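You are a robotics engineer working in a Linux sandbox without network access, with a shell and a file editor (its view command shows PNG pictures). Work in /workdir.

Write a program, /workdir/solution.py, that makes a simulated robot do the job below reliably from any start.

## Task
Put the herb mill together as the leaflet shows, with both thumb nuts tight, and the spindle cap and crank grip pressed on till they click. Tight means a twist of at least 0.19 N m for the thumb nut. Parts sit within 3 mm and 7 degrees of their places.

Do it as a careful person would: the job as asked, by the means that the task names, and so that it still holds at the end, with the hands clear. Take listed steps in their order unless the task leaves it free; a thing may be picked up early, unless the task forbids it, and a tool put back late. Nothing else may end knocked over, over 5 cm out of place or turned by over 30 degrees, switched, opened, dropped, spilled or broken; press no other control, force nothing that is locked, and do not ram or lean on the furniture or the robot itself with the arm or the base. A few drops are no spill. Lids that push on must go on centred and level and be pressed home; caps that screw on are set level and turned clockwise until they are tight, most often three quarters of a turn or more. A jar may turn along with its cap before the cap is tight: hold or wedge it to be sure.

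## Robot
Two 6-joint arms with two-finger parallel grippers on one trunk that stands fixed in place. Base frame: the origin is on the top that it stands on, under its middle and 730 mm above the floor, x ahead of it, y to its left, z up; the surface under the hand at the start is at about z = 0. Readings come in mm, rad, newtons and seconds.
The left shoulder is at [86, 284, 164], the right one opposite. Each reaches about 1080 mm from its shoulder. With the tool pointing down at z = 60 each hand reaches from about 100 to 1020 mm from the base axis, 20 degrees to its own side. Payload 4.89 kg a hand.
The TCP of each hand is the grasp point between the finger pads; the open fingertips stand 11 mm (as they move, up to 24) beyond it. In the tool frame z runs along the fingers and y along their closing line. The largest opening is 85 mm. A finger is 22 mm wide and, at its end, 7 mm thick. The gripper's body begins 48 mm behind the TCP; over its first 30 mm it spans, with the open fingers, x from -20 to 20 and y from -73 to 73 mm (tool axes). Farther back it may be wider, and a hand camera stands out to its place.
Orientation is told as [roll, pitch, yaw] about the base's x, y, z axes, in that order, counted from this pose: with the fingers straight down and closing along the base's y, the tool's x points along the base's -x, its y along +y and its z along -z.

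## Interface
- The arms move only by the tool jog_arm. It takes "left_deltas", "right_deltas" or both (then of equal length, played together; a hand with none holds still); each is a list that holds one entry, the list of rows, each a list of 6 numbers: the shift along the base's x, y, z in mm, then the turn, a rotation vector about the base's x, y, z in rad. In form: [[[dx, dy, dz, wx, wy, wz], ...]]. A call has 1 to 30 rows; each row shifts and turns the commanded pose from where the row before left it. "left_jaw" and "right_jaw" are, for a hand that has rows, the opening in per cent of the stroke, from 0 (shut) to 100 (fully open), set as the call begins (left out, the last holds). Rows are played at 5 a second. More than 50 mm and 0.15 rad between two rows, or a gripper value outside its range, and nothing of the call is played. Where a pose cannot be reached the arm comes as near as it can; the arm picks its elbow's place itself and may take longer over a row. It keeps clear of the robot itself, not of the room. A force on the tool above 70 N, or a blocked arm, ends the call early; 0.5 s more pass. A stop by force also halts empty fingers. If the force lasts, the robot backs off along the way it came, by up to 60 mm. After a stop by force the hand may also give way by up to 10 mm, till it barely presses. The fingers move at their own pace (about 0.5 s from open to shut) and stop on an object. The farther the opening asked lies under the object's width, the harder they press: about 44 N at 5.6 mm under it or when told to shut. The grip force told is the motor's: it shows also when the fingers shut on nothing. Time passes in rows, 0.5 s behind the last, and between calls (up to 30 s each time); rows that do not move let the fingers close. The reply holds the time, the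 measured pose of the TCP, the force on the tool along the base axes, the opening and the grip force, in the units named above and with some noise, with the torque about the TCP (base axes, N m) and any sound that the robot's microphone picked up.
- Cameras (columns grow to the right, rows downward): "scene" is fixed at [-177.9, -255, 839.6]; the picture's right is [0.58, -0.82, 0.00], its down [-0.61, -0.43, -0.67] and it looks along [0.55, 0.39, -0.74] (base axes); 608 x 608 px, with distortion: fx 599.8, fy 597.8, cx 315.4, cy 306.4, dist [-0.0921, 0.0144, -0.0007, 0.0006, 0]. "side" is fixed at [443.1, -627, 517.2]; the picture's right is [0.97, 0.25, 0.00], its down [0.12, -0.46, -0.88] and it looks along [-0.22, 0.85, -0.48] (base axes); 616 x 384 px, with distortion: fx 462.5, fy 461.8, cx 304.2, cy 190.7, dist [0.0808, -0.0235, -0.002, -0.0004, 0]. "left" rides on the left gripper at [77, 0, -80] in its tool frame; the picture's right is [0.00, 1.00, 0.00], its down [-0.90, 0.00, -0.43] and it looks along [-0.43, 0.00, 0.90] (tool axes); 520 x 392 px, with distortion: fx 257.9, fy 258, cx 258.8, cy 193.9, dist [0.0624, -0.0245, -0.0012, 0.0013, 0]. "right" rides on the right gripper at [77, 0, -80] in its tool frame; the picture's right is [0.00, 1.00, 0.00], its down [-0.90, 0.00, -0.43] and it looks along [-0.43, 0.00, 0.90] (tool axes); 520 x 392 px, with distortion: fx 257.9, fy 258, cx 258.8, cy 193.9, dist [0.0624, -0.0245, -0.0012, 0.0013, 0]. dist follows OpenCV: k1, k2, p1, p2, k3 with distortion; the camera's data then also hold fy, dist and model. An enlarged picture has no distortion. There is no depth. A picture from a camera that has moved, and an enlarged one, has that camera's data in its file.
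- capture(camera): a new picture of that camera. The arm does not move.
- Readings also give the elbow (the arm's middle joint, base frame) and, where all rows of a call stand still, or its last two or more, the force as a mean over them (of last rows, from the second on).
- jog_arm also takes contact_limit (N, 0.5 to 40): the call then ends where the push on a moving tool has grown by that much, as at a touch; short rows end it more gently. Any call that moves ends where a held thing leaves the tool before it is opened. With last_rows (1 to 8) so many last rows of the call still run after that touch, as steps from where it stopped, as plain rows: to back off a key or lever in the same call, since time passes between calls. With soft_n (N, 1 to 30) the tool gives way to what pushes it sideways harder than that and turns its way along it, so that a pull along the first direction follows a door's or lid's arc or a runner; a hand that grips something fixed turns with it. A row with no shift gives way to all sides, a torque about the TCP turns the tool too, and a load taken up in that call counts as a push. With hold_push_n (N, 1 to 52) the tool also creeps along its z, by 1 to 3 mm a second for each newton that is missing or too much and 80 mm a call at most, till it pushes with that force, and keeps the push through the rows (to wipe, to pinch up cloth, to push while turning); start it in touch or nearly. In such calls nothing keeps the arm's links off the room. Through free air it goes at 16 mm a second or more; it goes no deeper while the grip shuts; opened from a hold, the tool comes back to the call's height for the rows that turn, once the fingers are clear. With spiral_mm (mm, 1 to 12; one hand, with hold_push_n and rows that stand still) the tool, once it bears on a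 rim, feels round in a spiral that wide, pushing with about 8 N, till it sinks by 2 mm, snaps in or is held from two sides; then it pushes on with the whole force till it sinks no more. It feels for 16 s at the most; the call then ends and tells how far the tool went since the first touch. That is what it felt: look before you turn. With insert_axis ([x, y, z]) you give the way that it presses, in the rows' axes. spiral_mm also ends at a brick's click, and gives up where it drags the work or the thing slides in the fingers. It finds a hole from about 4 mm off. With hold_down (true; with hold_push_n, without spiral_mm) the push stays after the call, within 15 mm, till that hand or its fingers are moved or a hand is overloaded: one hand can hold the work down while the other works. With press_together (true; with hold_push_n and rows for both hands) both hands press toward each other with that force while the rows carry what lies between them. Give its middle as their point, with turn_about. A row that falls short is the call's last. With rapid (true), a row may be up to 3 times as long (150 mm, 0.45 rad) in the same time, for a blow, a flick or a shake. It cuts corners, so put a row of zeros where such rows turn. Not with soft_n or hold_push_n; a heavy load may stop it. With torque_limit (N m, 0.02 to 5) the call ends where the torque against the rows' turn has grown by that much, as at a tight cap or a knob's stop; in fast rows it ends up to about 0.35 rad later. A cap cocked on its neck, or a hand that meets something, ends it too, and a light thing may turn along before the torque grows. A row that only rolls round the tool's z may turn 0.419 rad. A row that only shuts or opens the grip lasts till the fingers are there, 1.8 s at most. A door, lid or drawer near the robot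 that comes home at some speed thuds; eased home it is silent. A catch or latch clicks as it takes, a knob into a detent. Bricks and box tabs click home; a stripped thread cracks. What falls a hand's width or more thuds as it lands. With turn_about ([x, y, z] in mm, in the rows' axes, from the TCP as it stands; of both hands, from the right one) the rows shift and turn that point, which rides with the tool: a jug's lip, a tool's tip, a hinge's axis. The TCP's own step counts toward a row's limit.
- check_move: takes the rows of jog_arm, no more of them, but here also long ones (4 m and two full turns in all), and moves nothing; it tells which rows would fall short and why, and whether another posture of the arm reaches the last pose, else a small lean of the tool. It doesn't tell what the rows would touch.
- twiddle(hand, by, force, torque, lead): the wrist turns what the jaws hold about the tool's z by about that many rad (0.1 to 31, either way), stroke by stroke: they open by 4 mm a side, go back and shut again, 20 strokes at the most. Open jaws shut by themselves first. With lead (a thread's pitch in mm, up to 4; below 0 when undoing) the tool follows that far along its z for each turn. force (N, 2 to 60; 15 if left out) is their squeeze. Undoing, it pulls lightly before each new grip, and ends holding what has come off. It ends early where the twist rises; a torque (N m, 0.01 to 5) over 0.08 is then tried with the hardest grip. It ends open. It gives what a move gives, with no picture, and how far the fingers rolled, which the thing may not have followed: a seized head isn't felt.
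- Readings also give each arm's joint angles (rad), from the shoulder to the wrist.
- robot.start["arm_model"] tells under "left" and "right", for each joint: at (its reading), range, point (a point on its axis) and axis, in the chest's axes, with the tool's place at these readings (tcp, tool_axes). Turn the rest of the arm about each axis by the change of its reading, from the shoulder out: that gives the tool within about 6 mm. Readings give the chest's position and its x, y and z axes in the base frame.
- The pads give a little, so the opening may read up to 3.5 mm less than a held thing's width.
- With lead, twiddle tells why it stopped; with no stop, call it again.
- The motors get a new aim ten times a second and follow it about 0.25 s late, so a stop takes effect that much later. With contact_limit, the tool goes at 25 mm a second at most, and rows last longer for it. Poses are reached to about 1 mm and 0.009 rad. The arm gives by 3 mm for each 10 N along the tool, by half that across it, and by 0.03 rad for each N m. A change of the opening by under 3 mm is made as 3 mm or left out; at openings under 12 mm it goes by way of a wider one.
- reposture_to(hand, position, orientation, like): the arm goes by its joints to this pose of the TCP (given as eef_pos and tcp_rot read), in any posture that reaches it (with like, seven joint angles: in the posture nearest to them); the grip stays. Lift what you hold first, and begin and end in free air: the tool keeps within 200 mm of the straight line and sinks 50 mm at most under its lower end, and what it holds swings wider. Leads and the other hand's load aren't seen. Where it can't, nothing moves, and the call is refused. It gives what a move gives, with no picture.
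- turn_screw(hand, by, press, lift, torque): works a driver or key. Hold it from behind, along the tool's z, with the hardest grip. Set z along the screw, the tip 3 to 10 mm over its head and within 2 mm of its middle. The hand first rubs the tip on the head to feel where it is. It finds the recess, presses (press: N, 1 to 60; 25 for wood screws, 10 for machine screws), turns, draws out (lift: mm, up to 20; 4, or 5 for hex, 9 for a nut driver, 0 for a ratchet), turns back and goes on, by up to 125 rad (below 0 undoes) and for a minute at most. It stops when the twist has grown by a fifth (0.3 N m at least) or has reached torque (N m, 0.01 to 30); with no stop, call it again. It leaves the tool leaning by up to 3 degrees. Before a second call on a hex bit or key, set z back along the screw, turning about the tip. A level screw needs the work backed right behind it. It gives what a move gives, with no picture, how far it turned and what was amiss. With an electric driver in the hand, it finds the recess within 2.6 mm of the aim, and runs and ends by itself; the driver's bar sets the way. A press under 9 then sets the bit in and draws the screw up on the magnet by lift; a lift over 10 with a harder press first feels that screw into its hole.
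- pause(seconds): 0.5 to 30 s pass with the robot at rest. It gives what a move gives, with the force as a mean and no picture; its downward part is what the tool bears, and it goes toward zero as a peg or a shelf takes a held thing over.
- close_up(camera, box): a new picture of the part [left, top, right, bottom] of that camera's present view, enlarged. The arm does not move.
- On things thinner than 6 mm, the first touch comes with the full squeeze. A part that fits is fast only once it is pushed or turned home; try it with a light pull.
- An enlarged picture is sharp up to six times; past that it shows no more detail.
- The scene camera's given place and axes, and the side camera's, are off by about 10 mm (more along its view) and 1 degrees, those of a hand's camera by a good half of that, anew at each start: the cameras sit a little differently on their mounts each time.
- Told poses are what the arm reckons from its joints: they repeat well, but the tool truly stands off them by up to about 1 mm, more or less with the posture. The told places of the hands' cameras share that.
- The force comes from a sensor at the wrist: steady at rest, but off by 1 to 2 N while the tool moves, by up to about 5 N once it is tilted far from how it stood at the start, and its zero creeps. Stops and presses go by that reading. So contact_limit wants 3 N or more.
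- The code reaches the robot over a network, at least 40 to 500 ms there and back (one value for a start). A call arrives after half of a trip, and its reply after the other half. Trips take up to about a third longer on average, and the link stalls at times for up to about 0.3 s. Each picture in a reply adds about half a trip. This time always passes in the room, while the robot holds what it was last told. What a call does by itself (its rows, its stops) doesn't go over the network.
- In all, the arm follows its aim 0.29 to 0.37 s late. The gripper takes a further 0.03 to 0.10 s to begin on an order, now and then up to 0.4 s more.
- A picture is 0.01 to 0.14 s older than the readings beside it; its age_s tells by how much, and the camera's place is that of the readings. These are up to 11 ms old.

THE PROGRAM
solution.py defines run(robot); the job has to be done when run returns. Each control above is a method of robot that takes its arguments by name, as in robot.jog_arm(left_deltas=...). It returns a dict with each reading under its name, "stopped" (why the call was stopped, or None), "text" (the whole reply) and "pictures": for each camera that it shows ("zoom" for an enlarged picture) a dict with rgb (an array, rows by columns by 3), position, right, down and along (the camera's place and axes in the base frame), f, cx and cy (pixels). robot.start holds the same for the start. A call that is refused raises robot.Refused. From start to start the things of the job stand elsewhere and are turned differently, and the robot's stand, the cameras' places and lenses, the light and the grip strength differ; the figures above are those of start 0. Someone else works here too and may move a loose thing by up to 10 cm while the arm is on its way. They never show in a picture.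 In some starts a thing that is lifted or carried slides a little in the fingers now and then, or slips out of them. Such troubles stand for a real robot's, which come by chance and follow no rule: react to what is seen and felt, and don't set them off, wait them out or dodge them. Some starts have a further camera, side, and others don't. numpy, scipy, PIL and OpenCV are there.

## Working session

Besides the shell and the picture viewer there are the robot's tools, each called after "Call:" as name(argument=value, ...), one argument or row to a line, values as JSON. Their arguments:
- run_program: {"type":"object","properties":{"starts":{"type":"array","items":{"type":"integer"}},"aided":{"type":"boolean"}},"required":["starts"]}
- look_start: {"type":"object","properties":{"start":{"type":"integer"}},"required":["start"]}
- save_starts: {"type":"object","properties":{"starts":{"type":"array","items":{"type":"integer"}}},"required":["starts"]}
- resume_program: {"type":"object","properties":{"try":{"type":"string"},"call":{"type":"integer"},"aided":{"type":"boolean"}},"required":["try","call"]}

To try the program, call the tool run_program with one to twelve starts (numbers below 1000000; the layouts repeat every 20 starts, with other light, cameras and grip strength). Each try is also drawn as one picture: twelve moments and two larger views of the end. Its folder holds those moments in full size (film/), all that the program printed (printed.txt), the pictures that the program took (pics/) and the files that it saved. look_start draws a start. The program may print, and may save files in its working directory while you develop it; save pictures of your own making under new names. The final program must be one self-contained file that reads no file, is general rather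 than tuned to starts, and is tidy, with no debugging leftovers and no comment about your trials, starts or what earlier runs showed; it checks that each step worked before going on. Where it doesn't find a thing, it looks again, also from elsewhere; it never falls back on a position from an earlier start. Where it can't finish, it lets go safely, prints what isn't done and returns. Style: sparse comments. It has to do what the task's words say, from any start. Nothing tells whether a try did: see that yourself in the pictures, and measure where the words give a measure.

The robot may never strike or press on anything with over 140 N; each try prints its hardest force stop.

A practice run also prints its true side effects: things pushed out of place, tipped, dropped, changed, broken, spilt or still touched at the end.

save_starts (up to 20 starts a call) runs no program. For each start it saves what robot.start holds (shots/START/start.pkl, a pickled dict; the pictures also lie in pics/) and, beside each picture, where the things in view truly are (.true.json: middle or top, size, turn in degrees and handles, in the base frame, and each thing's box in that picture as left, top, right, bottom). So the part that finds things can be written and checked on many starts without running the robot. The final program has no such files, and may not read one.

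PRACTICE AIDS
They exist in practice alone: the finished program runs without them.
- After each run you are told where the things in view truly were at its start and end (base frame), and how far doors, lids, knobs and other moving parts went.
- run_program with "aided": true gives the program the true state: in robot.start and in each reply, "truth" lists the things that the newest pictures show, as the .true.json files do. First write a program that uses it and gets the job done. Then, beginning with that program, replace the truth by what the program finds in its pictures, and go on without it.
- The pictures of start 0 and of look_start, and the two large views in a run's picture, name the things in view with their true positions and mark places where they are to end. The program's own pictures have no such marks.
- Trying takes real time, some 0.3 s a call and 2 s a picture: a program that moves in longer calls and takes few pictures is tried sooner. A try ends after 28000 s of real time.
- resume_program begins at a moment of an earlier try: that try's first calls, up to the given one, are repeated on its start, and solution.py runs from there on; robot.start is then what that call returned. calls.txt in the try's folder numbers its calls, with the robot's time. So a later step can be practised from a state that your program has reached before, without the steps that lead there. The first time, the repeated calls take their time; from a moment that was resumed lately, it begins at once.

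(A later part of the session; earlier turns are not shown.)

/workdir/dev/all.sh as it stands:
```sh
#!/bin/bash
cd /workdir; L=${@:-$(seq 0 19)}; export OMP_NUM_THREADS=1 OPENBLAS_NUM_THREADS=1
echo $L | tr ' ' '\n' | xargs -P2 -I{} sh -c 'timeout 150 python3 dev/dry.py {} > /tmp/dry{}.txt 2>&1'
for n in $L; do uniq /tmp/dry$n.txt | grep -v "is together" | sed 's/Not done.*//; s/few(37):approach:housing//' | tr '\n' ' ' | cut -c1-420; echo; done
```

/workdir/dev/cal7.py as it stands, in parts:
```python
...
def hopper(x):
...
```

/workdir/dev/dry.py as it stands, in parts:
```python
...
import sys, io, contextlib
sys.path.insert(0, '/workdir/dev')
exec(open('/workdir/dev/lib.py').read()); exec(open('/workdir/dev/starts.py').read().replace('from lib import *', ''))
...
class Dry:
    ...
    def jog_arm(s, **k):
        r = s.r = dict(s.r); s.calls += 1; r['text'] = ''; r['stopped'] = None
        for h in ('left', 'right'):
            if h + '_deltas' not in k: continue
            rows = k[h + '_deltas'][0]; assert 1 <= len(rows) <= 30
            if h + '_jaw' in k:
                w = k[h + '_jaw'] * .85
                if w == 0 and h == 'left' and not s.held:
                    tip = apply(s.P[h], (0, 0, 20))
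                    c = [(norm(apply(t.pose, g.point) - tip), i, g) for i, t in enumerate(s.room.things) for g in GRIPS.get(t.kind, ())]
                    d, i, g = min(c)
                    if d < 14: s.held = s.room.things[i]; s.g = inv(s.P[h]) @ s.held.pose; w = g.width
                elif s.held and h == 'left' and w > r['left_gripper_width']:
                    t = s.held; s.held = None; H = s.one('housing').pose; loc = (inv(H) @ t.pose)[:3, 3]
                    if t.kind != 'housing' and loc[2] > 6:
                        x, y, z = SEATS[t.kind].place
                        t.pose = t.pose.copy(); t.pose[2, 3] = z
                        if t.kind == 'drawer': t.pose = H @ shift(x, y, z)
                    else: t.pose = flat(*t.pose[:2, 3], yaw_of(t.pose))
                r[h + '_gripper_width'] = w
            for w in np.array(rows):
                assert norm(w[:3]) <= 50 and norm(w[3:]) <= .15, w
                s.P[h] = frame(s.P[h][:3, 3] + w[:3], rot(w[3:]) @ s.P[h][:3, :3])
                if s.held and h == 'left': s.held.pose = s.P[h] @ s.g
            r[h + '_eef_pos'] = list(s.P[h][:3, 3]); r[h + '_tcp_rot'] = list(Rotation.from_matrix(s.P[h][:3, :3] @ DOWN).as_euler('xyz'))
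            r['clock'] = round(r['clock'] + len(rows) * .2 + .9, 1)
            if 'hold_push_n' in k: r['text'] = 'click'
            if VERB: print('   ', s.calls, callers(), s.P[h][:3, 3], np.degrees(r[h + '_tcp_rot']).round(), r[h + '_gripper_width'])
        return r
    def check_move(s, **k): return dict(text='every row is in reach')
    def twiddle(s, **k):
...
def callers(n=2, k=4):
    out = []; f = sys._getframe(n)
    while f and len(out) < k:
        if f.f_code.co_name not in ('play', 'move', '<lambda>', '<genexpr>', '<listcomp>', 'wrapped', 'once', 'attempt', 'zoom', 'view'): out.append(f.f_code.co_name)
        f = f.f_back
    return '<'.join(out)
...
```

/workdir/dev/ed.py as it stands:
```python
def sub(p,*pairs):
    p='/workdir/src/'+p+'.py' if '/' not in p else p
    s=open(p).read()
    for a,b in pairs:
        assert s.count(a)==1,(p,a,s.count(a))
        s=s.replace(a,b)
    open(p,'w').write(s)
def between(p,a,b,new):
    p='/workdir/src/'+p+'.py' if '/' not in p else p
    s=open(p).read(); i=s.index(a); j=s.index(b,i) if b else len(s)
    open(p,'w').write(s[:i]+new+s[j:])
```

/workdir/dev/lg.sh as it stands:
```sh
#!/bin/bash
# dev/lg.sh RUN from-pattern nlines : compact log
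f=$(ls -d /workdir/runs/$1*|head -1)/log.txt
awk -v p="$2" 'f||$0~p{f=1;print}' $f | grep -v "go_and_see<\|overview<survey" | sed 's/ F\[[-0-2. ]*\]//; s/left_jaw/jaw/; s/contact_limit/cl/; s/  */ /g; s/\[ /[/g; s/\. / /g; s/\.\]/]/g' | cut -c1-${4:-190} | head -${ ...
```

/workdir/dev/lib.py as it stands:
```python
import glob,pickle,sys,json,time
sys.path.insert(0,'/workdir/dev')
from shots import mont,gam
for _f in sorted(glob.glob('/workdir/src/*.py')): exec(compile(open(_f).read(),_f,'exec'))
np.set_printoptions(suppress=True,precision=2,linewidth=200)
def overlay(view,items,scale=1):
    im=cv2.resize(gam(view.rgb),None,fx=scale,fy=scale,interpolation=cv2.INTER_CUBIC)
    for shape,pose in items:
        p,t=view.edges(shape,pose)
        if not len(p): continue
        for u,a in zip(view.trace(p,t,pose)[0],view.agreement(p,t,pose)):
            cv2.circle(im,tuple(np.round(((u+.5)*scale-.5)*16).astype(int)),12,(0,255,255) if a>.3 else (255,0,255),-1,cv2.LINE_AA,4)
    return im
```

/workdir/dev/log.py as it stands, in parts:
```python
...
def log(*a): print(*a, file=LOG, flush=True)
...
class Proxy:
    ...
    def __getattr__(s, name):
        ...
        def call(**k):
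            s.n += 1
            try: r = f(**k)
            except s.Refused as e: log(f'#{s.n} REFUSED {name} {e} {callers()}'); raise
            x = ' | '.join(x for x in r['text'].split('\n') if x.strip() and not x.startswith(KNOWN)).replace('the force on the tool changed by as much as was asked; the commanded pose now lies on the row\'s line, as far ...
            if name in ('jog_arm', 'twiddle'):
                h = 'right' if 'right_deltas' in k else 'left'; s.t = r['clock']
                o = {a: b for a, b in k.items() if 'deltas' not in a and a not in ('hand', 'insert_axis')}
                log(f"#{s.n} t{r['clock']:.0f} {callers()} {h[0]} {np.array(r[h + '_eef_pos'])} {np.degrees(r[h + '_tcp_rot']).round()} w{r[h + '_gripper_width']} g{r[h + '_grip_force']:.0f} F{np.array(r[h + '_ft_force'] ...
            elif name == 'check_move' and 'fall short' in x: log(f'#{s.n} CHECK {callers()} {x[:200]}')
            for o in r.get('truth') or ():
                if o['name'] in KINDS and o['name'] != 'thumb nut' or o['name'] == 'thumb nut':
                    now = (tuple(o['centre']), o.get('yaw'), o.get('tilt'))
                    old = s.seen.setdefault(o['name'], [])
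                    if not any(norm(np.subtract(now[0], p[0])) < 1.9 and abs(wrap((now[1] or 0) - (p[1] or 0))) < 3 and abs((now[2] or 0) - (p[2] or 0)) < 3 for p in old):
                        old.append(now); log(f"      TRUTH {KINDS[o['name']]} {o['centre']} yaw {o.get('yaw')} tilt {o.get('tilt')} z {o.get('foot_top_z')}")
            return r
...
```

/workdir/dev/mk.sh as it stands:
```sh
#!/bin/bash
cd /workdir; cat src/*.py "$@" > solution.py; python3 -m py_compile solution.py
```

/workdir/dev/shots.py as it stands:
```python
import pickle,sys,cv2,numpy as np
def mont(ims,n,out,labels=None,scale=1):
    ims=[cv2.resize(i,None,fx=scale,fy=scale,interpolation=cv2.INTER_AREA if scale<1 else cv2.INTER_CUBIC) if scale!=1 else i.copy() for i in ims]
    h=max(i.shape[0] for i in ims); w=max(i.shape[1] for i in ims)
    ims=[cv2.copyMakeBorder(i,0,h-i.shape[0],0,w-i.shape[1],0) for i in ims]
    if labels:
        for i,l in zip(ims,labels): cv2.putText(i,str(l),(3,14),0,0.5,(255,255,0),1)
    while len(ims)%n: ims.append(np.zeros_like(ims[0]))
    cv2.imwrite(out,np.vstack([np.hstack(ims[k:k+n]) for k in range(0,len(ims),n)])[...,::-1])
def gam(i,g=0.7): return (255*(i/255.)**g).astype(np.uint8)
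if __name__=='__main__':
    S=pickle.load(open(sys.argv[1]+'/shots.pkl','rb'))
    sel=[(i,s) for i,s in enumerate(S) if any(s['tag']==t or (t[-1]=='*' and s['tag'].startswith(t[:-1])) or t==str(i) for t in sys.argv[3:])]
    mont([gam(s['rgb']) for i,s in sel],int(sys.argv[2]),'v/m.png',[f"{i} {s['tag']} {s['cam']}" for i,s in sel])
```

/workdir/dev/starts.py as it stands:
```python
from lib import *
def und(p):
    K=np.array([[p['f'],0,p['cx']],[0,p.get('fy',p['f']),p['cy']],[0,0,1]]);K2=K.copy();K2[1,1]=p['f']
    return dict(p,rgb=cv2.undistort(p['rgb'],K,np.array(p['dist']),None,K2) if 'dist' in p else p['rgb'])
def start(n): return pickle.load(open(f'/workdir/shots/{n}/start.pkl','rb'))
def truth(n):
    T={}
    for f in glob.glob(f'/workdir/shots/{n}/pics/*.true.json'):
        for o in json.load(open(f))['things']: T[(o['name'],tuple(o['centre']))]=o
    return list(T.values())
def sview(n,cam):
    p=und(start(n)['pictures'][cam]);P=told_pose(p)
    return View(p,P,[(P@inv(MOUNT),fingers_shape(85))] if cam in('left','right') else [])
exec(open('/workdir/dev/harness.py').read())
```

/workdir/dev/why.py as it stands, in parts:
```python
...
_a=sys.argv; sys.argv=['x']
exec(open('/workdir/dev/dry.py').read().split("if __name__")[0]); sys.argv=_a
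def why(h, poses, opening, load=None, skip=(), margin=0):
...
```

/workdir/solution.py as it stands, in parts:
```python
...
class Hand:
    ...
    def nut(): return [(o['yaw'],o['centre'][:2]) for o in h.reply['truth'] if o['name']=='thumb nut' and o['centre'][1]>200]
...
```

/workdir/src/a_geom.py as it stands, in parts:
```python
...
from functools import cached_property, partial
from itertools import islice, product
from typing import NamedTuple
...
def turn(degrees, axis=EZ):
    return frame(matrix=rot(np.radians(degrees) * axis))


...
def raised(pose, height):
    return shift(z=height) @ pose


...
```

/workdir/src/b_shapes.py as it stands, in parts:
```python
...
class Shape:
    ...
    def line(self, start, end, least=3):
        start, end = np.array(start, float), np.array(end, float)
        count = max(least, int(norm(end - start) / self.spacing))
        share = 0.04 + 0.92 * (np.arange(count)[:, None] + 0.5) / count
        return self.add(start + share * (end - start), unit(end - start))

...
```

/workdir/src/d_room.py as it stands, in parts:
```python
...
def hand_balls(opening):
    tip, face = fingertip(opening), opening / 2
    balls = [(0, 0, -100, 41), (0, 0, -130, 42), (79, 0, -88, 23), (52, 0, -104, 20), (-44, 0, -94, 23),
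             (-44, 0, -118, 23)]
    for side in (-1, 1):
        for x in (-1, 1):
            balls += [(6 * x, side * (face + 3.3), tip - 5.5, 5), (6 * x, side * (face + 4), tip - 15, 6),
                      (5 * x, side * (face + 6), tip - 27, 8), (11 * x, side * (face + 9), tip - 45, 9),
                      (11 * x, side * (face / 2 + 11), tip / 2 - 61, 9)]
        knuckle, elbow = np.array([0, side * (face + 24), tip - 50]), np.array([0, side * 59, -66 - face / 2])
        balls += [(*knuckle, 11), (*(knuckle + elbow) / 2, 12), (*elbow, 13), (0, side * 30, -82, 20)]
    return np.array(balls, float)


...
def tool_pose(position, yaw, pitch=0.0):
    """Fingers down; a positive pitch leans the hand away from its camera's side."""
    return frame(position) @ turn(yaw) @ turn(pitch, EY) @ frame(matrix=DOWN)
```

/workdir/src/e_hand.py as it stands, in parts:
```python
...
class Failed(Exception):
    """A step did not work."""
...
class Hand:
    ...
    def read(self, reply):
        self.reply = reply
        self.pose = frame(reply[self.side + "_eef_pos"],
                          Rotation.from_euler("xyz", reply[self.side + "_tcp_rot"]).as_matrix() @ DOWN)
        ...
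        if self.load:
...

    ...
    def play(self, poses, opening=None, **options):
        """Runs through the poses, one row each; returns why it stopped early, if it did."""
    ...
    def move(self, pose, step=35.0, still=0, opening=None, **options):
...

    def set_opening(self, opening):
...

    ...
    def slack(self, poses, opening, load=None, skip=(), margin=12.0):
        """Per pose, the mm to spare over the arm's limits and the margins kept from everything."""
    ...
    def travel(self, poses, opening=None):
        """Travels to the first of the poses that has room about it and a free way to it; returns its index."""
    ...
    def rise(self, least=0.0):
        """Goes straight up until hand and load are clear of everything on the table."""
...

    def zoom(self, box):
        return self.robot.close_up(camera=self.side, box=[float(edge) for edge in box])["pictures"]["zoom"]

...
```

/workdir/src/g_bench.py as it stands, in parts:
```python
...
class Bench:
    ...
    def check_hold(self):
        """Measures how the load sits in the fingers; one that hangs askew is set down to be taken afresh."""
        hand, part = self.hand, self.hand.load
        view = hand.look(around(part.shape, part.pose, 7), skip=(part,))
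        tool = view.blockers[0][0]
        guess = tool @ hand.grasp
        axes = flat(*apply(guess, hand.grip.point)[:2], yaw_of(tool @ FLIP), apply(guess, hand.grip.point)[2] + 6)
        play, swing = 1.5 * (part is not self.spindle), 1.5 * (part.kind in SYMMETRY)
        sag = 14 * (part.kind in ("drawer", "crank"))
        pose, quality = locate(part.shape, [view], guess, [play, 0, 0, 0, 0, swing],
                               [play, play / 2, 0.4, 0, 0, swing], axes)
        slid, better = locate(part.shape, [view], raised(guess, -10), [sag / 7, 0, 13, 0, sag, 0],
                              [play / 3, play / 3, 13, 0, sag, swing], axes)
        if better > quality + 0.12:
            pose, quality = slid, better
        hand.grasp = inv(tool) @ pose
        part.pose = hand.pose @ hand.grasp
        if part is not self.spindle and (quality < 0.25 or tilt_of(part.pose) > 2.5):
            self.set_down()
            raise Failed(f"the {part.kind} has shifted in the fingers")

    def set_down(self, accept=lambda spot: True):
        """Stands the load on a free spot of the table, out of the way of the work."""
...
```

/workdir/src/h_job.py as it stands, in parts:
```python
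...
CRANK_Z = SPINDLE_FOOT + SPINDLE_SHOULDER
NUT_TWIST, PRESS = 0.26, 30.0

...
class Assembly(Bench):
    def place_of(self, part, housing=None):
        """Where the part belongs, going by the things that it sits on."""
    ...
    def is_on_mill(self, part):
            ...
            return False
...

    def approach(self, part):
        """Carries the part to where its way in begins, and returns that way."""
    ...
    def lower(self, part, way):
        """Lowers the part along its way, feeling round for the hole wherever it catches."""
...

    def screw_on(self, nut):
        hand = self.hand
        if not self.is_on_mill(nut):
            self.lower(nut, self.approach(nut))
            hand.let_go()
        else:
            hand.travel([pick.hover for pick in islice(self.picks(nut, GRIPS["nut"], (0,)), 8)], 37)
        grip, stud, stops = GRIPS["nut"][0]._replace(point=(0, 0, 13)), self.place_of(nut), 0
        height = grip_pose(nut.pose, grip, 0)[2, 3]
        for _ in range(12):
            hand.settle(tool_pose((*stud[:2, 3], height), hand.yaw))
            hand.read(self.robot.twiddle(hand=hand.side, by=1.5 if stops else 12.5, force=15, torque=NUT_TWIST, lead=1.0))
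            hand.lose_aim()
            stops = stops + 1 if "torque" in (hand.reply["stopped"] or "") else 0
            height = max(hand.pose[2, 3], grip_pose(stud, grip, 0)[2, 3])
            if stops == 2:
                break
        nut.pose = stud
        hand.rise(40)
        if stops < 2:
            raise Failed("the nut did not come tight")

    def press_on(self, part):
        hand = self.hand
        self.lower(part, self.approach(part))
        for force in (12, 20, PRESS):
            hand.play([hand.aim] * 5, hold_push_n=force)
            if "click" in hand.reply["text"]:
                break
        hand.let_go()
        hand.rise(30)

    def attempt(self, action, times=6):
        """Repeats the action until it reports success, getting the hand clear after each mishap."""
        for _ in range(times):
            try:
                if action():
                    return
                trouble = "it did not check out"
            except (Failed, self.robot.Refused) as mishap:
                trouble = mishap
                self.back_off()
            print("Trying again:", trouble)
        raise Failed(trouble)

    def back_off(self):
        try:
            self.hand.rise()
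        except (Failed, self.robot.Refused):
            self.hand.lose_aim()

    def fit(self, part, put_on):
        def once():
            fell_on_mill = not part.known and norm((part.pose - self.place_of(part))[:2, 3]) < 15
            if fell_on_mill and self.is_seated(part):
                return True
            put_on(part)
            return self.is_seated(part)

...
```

```bash
cd /workdir; python3 - <<'E'
import sys; sys.path.insert(0,'/workdir/dev')
from ed import *
between('h_job',"    def screw_on(self, nut):","    def press_on(self, part):",'''    def screw_on(self, nut):
        hand, stud = self.hand, self.place_of(nut)
        if self.is_on_mill(nut):
            hovers = [tool_pose((*stud[:2, 3], NUT_HOLD + 30), yaw) for yaw in ANY_YAW]
            if hand.move(raised(hovers[hand.travel(hovers, NUT_CLEAR)], -30), 5.0, contact_limit=5):
                raise Failed("the fingers did not get round the nut")
        else:
            self.lower(nut, self.approach(nut))
        hand.load, nut.pose = None, stud
        mill = [thing for thing in self.things if thing.fitted] + [self.housing, nut]
        start, end = (hand.roll_limit(way, NUT_CLEAR, mill) for way in (1, -1))
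        stroke, turns, twist = len(hand.line(start, end)) * 0.14 / (2 * np.pi), 0.0, 0.0
        while twist < NUT_SNUG and turns < NUT_TURNS:
            self.regrip(start)
            turns += stroke
            if hand.move(raised(end, -stroke * NUT_PITCH), torque_limit=NUT_SNUG - 0.02):
                self.regrip(start)
                twist = self.tighten(len(hand.line(start, end)) * 2 - 2)
        hand.set_opening(NUT_CLEAR)
        hand.rise(40)
        if twist < NUT_SNUG:
            raise Failed("the nut did not come tight")
        print(f"The nut took a twist of {twist:.2f} N m.")

    def regrip(self, pose):
        """Rolls back with the fingers open just so far that they clear both the nut and the hopper."""
        hand = self.hand
        hand.set_opening(NUT_CLEAR)
        hand.move(pose, still=1)
        hand.set_opening(0)
        if abs(hand.opening - GRIPS["nut"][0].width) > 3:
            hand.set_opening(NUT_CLEAR)
            raise Failed("the fingers did not close on the nut")

    def tighten(self, steps):
        """Turns in small steps until the twist is ample or the pads have slid over the knurl; returns its peak."""
        hand, twists = self.hand, []
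        for _ in range(min(steps, 32)):
            hand.play([hand.aim @ turn(4)] * 4)
            twists.append(hand.reply[hand.side + "_moment"][2])
            if twists[-1] > NUT_AMPLE or len(twists) > 10 and max(twists) < NUT_SNUG:
                break
        return max(twists)

''')
sub('h_job',("NUT_TWIST, PRESS = 0.26, 30.0","""NUT_HOLD, NUT_CLEAR, NUT_PITCH, NUT_TURNS = 127.5, 31.0, 1.0, 9.0
NUT_SNUG, NUT_AMPLE, PRESS = 0.13, 0.29, 30.0"""),
 ("""        def once():
            fell_on_mill""","""        tries = count()

        def once():
            if next(tries) in (2, 4) and self.hand.load is part is not self.spindle:
                self.set_down()
            fell_on_mill"""))
sub('a_geom',("import islice, product","import count, islice, product"))
sub('e_hand',("""    def zoom(self, box):""","""    def roll_limit(self, way, opening, skip):
        \"\"\"The furthest pose to which the hand can roll where it stands, anticlockwise (1) or clockwise (-1).\"\"\"
        poses = [tool_pose(self.aim[:3, 3], self.yaw + way * angle) for angle in range(0, 350, 10)]
        return poses[np.argmax(self.slack(poses[1:], opening, skip=skip, margin=3) < 0)]

    def zoom(self, box):"""))
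sub('d_room',("(6 * x, side * (face + 4), tip - 15, 6)","(5 * x, side * (face + 6), tip - 14, 7)"))
sub('g_bench',("if better > quality + 0.12:","if better > quality + (0.0 if sag else 0.12):"))
s=open('/workdir/dev/dry.py').read()
s=s.replace("            if 'hold_push_n' in k: r['text'] = 'click'\n","            if 'hold_push_n' in k: r['text'] = 'click'\n            if 'torque_limit' in k: r['stopped'] = 'torque'\n            r['left_moment'] = [0, 0, .3]\n")
s=s.replace("if d < 14: s.held","if s.room.things[i].kind == 'nut' and callers(2, 2) == 'set_opening<regrip': w = g.width\n                    elif d < 14: s.held")
open('/workdir/dev/dry.py','w').write(s)
s=open('/workdir/dev/log.py').read()
s=s.replace("""F{np.array(r[h + '_ft_force']).round()} ""","""F{np.array(r[h + '_ft_force']).round()} {'M%.2f' % r[h + '_moment'][2] if 'tighten' in callers() else ''} """)
open('/workdir/dev/log.py','w').write(s)
E
grep -n "count" src/*.py | grep -v "^src/h_job" | head -20; dev/mk.sh dev/log.py; dev/all.sh 6 2
```

```text
src/a_geom.py:4:from itertools import count, islice, product
src/a_geom.py:76:def spokes(count):
src/a_geom.py:77:    angles = np.arange(count) * 2 * np.pi / count
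src/a_geom.py:78:    return np.c_[np.cos(angles), np.sin(angles), np.zeros(count)]
src/b_shapes.py:19:        count = max(least, int(norm(end - start) / self.spacing))
src/b_shapes.py:20:        share = 0.04 + 0.92 * (np.arange(count)[:, None] + 0.5) / count
src/c_vision.py:109:    counts = np.rint(spans * gain / cell)
src/c_vision.py:110:    grid = np.stack(np.meshgrid(*[np.arange(-n, n + 1) for n in counts]), -1).reshape(-1, 6) * cell / gain
src/d_room.py:19:def string(start, end, radius, count):
src/d_room.py:21:    share = np.linspace(0, 1, count)[:, None]
src/e_hand.py:102:        count = int(np.ceil(max(norm(way) / step, (np.radians(abs(swing)) + norm(lean)) / 0.14, 1)))
src/e_hand.py:103:        share = np.arange(1, count + 1)[:, None] / count
src/e_hand.py:104:        poses = np.tile(np.eye(4), (count, 1, 1))
src/f_survey.py:10:    count: int
src/f_survey.py:94:        if len(fits) == LOOKS[kind].count + 3:
src/g_bench.py:54:        self.things = [Thing(kind, np.eye(4), False) for kind in LOOKS for _ in range(LOOKS[kind].count)]
--- 6 The nut took a twist of 0.30 N m.    clock 480 calls 221 cpu 11 pitch:ring:15 out:ring>260,-70 out:cone>320,20 

--- 2 The nut took a twist of 0.30 N m.    clock 549 calls 244 cpu 13 site[ 27. -27.   0.] out:drawer>350,380 pitch:cap:25 out:cap>230,-100 pitch:spring:25 out:spring>440,350 
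```

```bash
cd /workdir; python3 - <<'E'
import sys; sys.path.insert(0,'/workdir/dev')
from ed import *
sub('a_geom',("import count, islice, product","import islice, product"))
between('e_hand',"    def roll_limit(","    def zoom(",'''    def free_roll(self, way, opening, skip):
        """By how many degrees the hand can roll where it stands, anticlockwise (1) or clockwise (-1)."""
        poses = [self.aim @ turn(-way * angle) for angle in range(10, 350, 10)]
        return 10 * int(np.argmax(self.slack(poses, opening, skip=skip, margin=3) < 0))

''')
between('h_job',"        start, end = (hand.roll_limit","        hand.set_opening(NUT_CLEAR)\n        hand.rise(40)",'''        back, ahead = (hand.free_roll(way, NUT_CLEAR, mill) for way in (1, -1))
        start, stroke = tool_pose(hand.aim[:3, 3], hand.yaw + back), max(back + ahead, 10)
        for _ in range(NUT_TURNS * 360 // stroke):
            self.regrip(start)
            if hand.move(raised(start, -NUT_PITCH * stroke / 360) @ turn(stroke), torque_limit=0.11):
                self.regrip(start)
                twist = self.tighten(min(stroke, 130))
                if twist > NUT_SNUG:
                    break
        else:
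            twist = 0.0
''')
sub('h_job',("""        tries = count()

        def once():
            if next(tries) in (2, 4) and self.hand.load is part is not self.spindle:
                self.set_down()
            fell_on_mill""","""        def once():
            fell_on_mill"""),
 ("127.5, 31.0, 1.0, 9.0","127.5, 31.0, 1.0, 9"),
 ("def tighten(self, steps):","def tighten(self, degrees):"),("for _ in range(min(steps, 32)):","for _ in range(degrees // 4):"),
 ("""        for _ in range(times):
            try:""","""        for index in range(times):
            try:"""),("                self.back_off()\n","                self.back_off(afresh=index % 2)\n"),
 ("""    def back_off(self):
        try:
            self.hand.rise()
""","""    def back_off(self, afresh):
        try:
            self.hand.rise()
            if afresh and self.hand.load not in (None, self.spindle):
                self.set_down()
"""))
E
dev/mk.sh dev/log.py; dev/all.sh 6
```

```text
--- 6 The nut took a twist of 0.30 N m.    clock 480 calls 221 cpu 12 pitch:ring:15 out:ring>260,-70 out:cone>320,20 
```

Call:
run_program(
  starts=[6],
  aided=true,
)

```text
start 6: the program ran to its end; ended at 1356 s after 1004 calls; force stops 0; side effects: none; picture: runs/027_start6/film.png
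truly, at the start (base frame, mm): mill housing middle [343.0, 179.0, 52.0], turned -94.0 degrees; catch drawer middle [387.0, 441.0, 19.0], turned 18.0 degrees; spindle middle [364.0, 327.0, 59.0], turned -62.0 degrees; burr spring middle [233.0, 117.0, 6.0], turned -133.0 degrees; cone burr middle [236.0, 213.0, 10.0], turned 178.0 degrees; ring burr middle [130.0, 154.0, 15.0], turned 84.0 degrees; hopper middle [409.0, -2.0, 21.0], turned -88.0 degrees; crank middle [132.0, -25.0, 10.0], turned -116.0 degrees; thumb nut middle [463.0, 187.0, 11.0], turned 20.0 degrees; thumb nut middle [204.0, -3.0, 11.0], turned -53.0 degrees; spindle cap middle [255.0, 14.0, 8.0], turned 52.0 degrees; crank grip middle [501.0, -159.0, 16.0], turned 109.0 degrees; cornflower tea packet middle [460.0, -222.0, 10.0], turned -90.0 degrees; leaflet middle [619.0, 168.0, 133.0], turned -87.0 degrees; marigold tea packet middle [360.0, -222.0, 10.0], turned -90.0 degrees; spindle stand middle [364.0, 327.0, 15.0], turned -62.0 degrees
truly, at the end (base frame, mm): mill housing middle [344.0, 179.0, 52.0], turned -94.0 degrees; catch drawer middle [339.0, 178.0, 29.0], turned -94.0 degrees; spindle middle [357.0, 177.0, 103.0], turned -93.0 degrees; burr spring middle [356.0, 177.0, 72.0], turned -150.0 degrees; cone burr middle [357.0, 177.0, 88.0], turned -178.0 degrees; ring burr middle [357.0, 178.0, 75.0], turned 76.0 degrees; hopper middle [357.0, 177.0, 111.0], turned -95.0 degrees; crank middle [355.0, 144.0, 146.0], turned -93.0 degrees; thumb nut middle [361.0, 240.0, 105.0], turned -26.0 degrees; thumb nut middle [352.0, 116.0, 105.0], turned -129.0 degrees; spindle cap middle [494.0, 17.0, 8.0], turned -119.0 degrees; crank grip middle [352.0, 107.0, 138.0], turned 103.0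 degrees; cream mailer back wall middle [412.0, -490.0, 2.0], turned to -0.0 degrees (shut 90.0, open 0.0); cream mailer middle [327.0, -490.0, 2.0], turned -90.0 degrees; cream mailer left back ear middle [411.0, -375.0, 2.0], turned to 0.0 degrees (shut 90.0, open 0.0); cream mailer lid middle [496.0, -490.0, 2.0], turned to -0.0 degrees (shut 90.0, open 0.0)
truly, parts that move: cream mailer back wall turns from 90 (shut) to 0 (open) degrees: -0 at the start, -0 to -0 on the way, -0 at the end; cream mailer left back ear turns from 90 (shut) to 0 (open) degrees: 0 at the start, 0 to 0 on the way, 0 at the end; cream mailer lid turns from 90 (shut) to 0 (open) degrees: -0 at the start, -0 to -0 on the way, -0 at the end; cream mailer left inner wall turns from 90 (shut) to 0 (open) degrees: 0 at the start, 0 to 0 on the way, 0 at the end; cream mailer left lid wing turns from 90 (shut) to 0 (open) degrees: 0 at the start, 0 to 0 on the way, 0 at the end; cream mailer left outer wall turns from 90 (shut) to 0 (open) degrees: -0 at the start, -0 to -0 on the way, -0 at the end; cream mailer left wall top turns from 90 (shut) to 0 (open) degrees: 0 at the start, 0 to 0 on the way, 0 at the end; cream mailer left front ear turns from 90 (shut) to 0 (open) degrees: -0 at the start, -0 to -0 on the way, -0 at the end
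The nut took a twist of 0.21 N m.
The nut took a twist of 0.21 N m.
Trying again: it did not check out
Trying again: it did not check out
Trying again: the grip is nowhere to be seen
Trying again: the grip is nowhere to be seen
Trying again: the grip is nowhere to be seen
Trying again: the grip is nowhere to be seen
Stopped while fitting the grip: the grip is nowhere to be seen. Not done: fitting the grip
```

```bash
cd /workdir; grep "tighten" runs/027_start6/log.txt | grep -o "M[-0-9.]*" | tr '\n' ' ' | sed 's/M0\.//g; s/M-0\./-/g'; echo; dev/lg.sh 027 "== slip_on crank" 130 300| grep -v "settle<\|follow<travel<overview\|take<lift\|follow<travel<go_and" | head -100
```

```text
06 07 12 07 00 -04 12 12 14 18 17 18 10 09 03 00 12 20 21 13 11 08 03 03 12 20 17 09 04 06 02 05 07 11 06 09 09 00 09 12 14 14 21 16 16 11 09 02 08 12 21 16 19 08 08 -05 09 19 07 06 14 09 06 -04 
== slip_on crank
 fit116 inspect<see crank q0.92 d[-0 0.2 0 0 0 0.2] at [146.4 5.4 0 ] yaw -116.3
#488 t837 rise<lift<fetch l [146.3 5.4 66.2] [-0 -0 64] w21.8 g29 
 TRUTH crank [132.0, -25.0, 49.0] yaw -117.0 tilt 0 z [40.0, 59.0]
 fit118 check_hold<lift crank q0.81 d[0 -0.1 0.1 -0 -0 -0.4] at [146.5 6.2 39.8] yaw -116.8
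 fit119 check_hold<lift crank q0.80 d[0.3 -0.1 9.6 0 -1 -0.4] at [146.4 6 39.4] yaw -116.8
#491 t842 follow<travel<approach l [356.7 177.6 189.3] [-0 0 85] w21.8 g29 
 TRUTH crank [354.0, 144.0, 172.0] yaw -95.0 tilt 0 z [163.0, 182.0]
 fit120 check_hold<approach crank q0.74 d[-0.1 -0.1 -0.1 0 0 0 ] at [356.2 178.3 162.5] yaw -95.1
 fit121 check_hold<approach crank q0.76 d[0.3 0 9.8 0 -1.1 0 ] at [356.2 177.9 162.4] yaw -95.1
 fit122 approach<slip_on housing q0.95 d[-0.3 -0.3 0 0 0 -0.1] at [355.8 178.2 0 ] yaw -94.3
#497 t849 lower<slip_on<fit l [356.4 176.9 161.9] [-0 -1 87] w21.8 g28 cl=4 
 TRUTH crank [355.0, 144.0, 145.0] yaw -94.0 tilt 1 z [134.0, 155.0]
#498 t850 set_opening<let_go<slip_on l [356.5 177.1 161 ] [-0 -1 87] w33.7 g0 jaw=39.8 
 TRUTH crank [354.0, 142.0, 144.0] yaw -94.0 tilt 3 z [132.0, 155.0]
#499 t852 rise<slip_on<fit l [356.5 176.9 191.2] [-0 -1 87] w33.7 g0 
== is_seated crank
 fit123 measure_mill<is_seated housing q0.86 d[0.8 0 0 0 0 -0 ] at [356 177.1 0 ] yaw -94.2
 fit124 measure_mill<is_seated spindle q0.97 d[0 0 -0.1 -0.1 1 0.5] at [356 177.1 47.9] yaw -94.5
 fit125 is_seated<fit crank q0.80 d[-0.7 -0.6 -1.4 -0.8 0.9 0.1] at [355.6 175.9 134.8] yaw -94.1
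 fit126 is_seated<fit crank q0.73 d[0 0 -28.7 0.6 0.1 0 ] at [356.2 175.1 136.5] yaw -94.2
 -> True
== press_on cap
 fit127 inspect<see cap q0.89 d[-0.5 0.5 0 0 0 0 ] at [253.8 14.4 0 ] yaw 0.0
#519 t872 rise<lift<fetch l [253.8 14.9 66 ] [0 -0 90] w19.6 g29 
 TRUTH cap [254.0, 14.0, 46.0] yaw 53.0 tilt 0 z [39.0, 54.0]
 fit129 check_hold<lift cap q0.88 d[-0.1 -0.4 0 0 0 0 ] at [253.1 14.8 38.9] yaw -0.0
 fit130 check_hold<lift cap q0.88 d[-0.1 -0.4 10 0 0 0 ] at [253.1 14.8 38.8] yaw -0.0
#522 t875 follow<travel<approach l [356.6 175.9 189.7] [0 -0 86] w19.6 g29 
 TRUTH cap [357.0, 176.0, 170.0] yaw 49.0 tilt 0 z [163.0, 178.0]
 fit131 check_hold<approach cap q0.87 d[0 -0.1 0.1 0 0 0 ] at [356.3 175.6 162.7] yaw -3.9
 fit132 check_hold<approach cap q0.87 d[0 -0.1 10.1 0 0 0 ] at [356.3 175.6 162.7] yaw -3.9
 fit133 approach<press_on housing q0.94 d[-0.8 -0.3 0 0 0 -0 ] at [355.8 177.9 0 ] yaw -94.2
#525 t878 lower<press_on<fit l [356.6 175.6 176.3] [0 -0 86] w19.6 g29 cl=4 stopped in row 6 (left hand): TOUCH
 TRUTH cap [357.0, 175.0, 157.0] yaw 49.0 tilt 0 z [149.0, 164.0]
#526 t880 press_on<fit<run l [357.2 176 175.1] [0 -0 86] w19.6 g29 hold_push_n=12 heard: snap
#527 t882 press_on<fit<run l [357.5 175.4 171.6] [0 -0 86] w19.6 g28 F[-4 2 17] hold_push_n=20 
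 TRUTH crank [356.0, 142.0, 143.0] yaw -93.0 tilt 3 z [131.0, 155.0]
 TRUTH cap [358.0, 176.0, 156.0] yaw 53.0 tilt 1 z [148.0, 163.0]
#528 t884 press_on<fit<run l [357.3 175.4 170.4] [0 -0 86] w19.6 g29 F[-4 2 29] hold_push_n=30 
 TRUTH spindle [357.0, 177.0, 102.0] yaw -92.0 tilt 1 z [48.0, 157.0]
#529 t886 set_opening<let_go<press_on l [357.1 175.4 170.7] [0 -0 86] w31.4 g0 jaw=37.2 
#530 t887 rise<press_on<fit l [356.8 175.4 188.2] [0 -0 86] w31.4 g0 
== is_seated cap
 fit134 measure_mill<is_seated housing q0.86 d[0.1 -0.1 0 0 0 -0 ] at [356 177 0] yaw -94.2
 fit135 is_seated<fit cap q0.94 d[-0.4 0.2 0.4 0.4 1.1 -0 ] at [356.3 175.5 148.6] yaw -94.2
 fit136 is_seated<fit cap q0.94 d[-0.4 0.2 -28.6 0.6 1.4 0 ] at [356.3 175.5 148.6] yaw -94.2
 -> True
== press_on grip
 fit137 inspect<see grip q0.81 d[0 0.8 0 0 0 0 ] at [499.5 -158.5 0 ] yaw 0.0
#549 t907 rise<lift<fetch l [499.2 -158.1 73.5] [0 0 90] w25.5 g30 
 TRUTH grip [500.0, -159.0, 56.0] yaw 109.0 tilt 0 z [40.0, 71.0]
 fit139 check_hold<lift grip q0.54 d[-0.1 -0.4 0.1 0 0 0 ] at [498.6 -158.6 40 ] yaw 0.0
 fit140 check_hold<lift grip q0.55 d[-0.1 -0.4 10.1 0 0 0 ] at [498.6 -158.5 39.9] yaw 0.0
#552 t911 follow<travel<approach l [351.4 106.2 194.4] [0 0 86] w25.5 g29 
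 TRUTH grip [352.0, 106.0, 177.0] yaw 105.0 tilt 0 z [161.0, 192.0]
 fit141 check_hold<approach grip q0.56 d[0 -0 0.1 0 0 0 ] at [351 105.8 161.3] yaw -4.2
 fit142 check_hold<approach grip q0.56 d[0 -0.1 10.2 0 0 0 ] at [351 105.8 161.3] yaw -4.2
 fit143 approach<press_on housing q0.95 d[-1.2 -0.2 0 0 0 -0.1] at [355.9 178.2 0 ] yaw -94.3
#555 t914 lower<press_on<fit l [351.6 105.9 172.9] [0 0 86] w25.5 g29 cl=4 
 TRUTH grip [352.0, 105.0, 155.0] yaw 105.0 tilt 0 z [140.0, 171.0]
#556 t916 press_on<fit<run l [351.4 105.3 163.3] [0 0 86] w25.5 g28 F[-0 -1 4] hold_push_n=12 heard: pop
 TRUTH crank [354.0, 142.0, 141.0] yaw -94.0 tilt 12 z [122.0, 160.0]
 TRUTH cap [357.0, 175.0, 159.0] yaw 55.0 tilt 7 z [149.0, 168.0]
 TRUTH grip [352.0, 105.0, 146.0] yaw 104.0 tilt 8 z [128.0, 163.0]
#557 t918 press_on<fit<run l [351.8 105.6 149.7] [0 0 86] w25.2 g29 F[0 -2 4] hold_push_n=20 heard: snap
 TRUTH cap [381.0, 127.0, 103.0] yaw -67.0 tilt 76 z [88.0, 118.0]
 TRUTH grip [352.0, 105.0, 144.0] yaw 102.0 tilt 14 z [125.0, 163.0]
#558 t920 press_on<fit<run l [351.4 105.2 136.9] [0 -0 86] w25.2 g29 F[-5 2 23] hold_push_n=30 
 TRUTH cap [494.0, 17.0, 8.0] yaw -119.0 tilt 180 z [0.0, 15.0]
 TRUTH grip [352.0, 104.0, 142.0] yaw 101.0 tilt 14 z [123.0, 161.0]
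#559 t922 set_opening<let_go<press_on l [351.3 105.1 136.9] [0 -0 86] w36.6 g0 jaw=43.8 
 TRUTH grip [353.0, 105.0, 152.0] yaw 102.0 tilt 3 z [136.0, 169.0]
#560 t923 rise<press_on<fit l [351.3 106 158.5] [0 -0 86] w36.6 g0 
== is_seated grip
 fit144 measure_mill<is_seated housing q0.87 d[0 -0.1 0 0 0 0 ] at [355.9 177 0 ] yaw -94.2
 fit145 is_seated<fit grip q0.66 d[0.6 1.8 -3.3 0.1 0.9 -0 ] at [352.4 104.7 137.7] yaw -94.2
 fit146 is_seated<fit grip q0.49 d[1.3 1.3 -30.4 -1 0.6 -0 ] at [352 104 139.6] yaw -94.2
 -> False
== press_on grip
 fit147 inspect<see grip q0.81 d[-0.3 0.3 0 -0 -0 -0 ] at [352.8 105.1 137.7] yaw -94.2
#579 t941 rise<lift<fetch l [353 104.5 211.4] [0 -1 86] w25.5 g29 
 TRUTH crank [355.0, 142.0, 183.0] yaw -93.0 tilt 3 z [171.0, 195.0]
 TRUTH grip [353.0, 105.0, 192.0] yaw 102.0 tilt 3 z [176.0, 208.0]
 fit149 check_hold<lift grip q0.55 d[1.6 -0 0.1 0 -0 0 ] at [352.4 103.9 177.9] yaw -94.2
 fit150 check_hold<lift grip q0.51 d[0.1 0 7.9 0 -0 0 ] at [352.5 105.2 175.7] yaw -94.2
#582 t944 follow<travel<approach l [351.3 107 194.9] [0 -0 86] w25.5 g29 
 TRUTH crank [353.0, 144.0, 166.0] yaw -93.0 tilt 3 z [154.0, 178.0]
 TRUTH grip [352.0, 107.0, 175.0] yaw 102.0 tilt 3 z [159.0, 192.0]
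 fit151 check_hold<approach grip q0.56 d[0.1 0 0.1 0 0 -0 ] at [350.8 105.7 161.3] yaw -94.2
 fit152 check_hold<approach grip q0.56 d[0.1 -0 10.1 0 0 -0 ] at [350.8 105.7 161.3] yaw -94.2
 fit153 approach<press_on housing q0.95 d[-0.9 -0.2 0 0 0 -0.1] at [355.8 177.9 0 ] yaw -94.3
#585 t947 lower<press_on<fit l [351.7 106 178.2] [0 -0 86] w25.5 g29 cl=4 stopped in row 8 (left hand): TOUCH
 TRUTH crank [355.0, 144.0, 158.0] yaw -94.0 tilt 16 z [137.0, 180.0]
 TRUTH grip [352.0, 106.0, 159.0] yaw 101.0 tilt 16 z [140.0, 178.0]
#586 t948 press_on<fit<run l [351.4 106.5 165.1] [0 -0 86] w25.5 g29 F[-0 -3 1] hold_push_n=12 
 TRUTH crank [354.0, 144.0, 151.0] yaw -94.0 tilt 24 z [124.0, 178.0]
 TRUTH grip [352.0, 107.0, 146.0] yaw 102.0 tilt 24 z [126.0, 167.0]
#587 t950 press_on<fit<run l [351.5 106 156 ] [-0 0 86] w25.5 g29 F[-1 -2 16] hold_push_n=20 
 TRUTH crank [355.0, 143.0, 146.0] yaw -94.0 tilt 30 z [116.0, 177.0]
```

```bash
cd /workdir; ls v | head -40; grep -n "heard" -m3 runs/027_start6/log.txt | cut -c1-200; ls runs/002_start0/pics runs/003_start2/pics | head -40 | tr '\n' ' '
```

```text
a.png
m.png
m2.png
m3.png
sheet0.png
sheet12.png
sheet18.png
sheet6.png
619:#526 t880 press_on<fit<run l [357.2 176.  175.1] [ 0. -0. 86.] w19.6 g29 F[-2.  2. 11.]  hold_push_n=12 heard: snap
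655:#556 t916 press_on<fit<run l [351.4 105.3 163.3] [ 0.  0. 86.] w25.5 g28 F[-0. -1.  4.]  hold_push_n=12 heard: pop
659:#557 t918 press_on<fit<run l [351.8 105.6 149.7] [ 0.  0. 86.] w25.2 g29 F[ 0. -2.  4.]  hold_push_n=20 heard: snap
runs/002_start0/pics: 000_left.json 000_left.png 000_right.json 000_right.png 000_scene.json 000_scene.png 000_side.json 000_side.png 001_zoom.json 001_zoom.png 002_zoom.json 002_zoom.png 003_zoom.json 003_zoom.png 004_zoom.json 004_zoom.png 005_zoom.json 005_zoom.png 006_zoom.json 006_zoom.png 007_zoom.json 007_zoom.png 008_zoom.json 008_zoom.png 009_left.json 009_left.png 011_zoom.json 011_zoom.png  runs/003_start2/pics: 000_left.json 000_left.png 000_right.json 000_right.png 000_scene.json 000_scene.png 000_side.json 000_side.png 020_zoom.json 
```

```bash
cd /workdir; python3 - <<'E'
import sys; sys.path.insert(0,'/workdir/dev')
from lib import *
mont([cv2.imread(f'runs/002_start0/pics/00{i}_zoom.png')[...,::-1] for i in range(1,7)],3,'v/m.png',[str(i) for i in range(1,7)],0.7)
E
```

```text
(no output)
```

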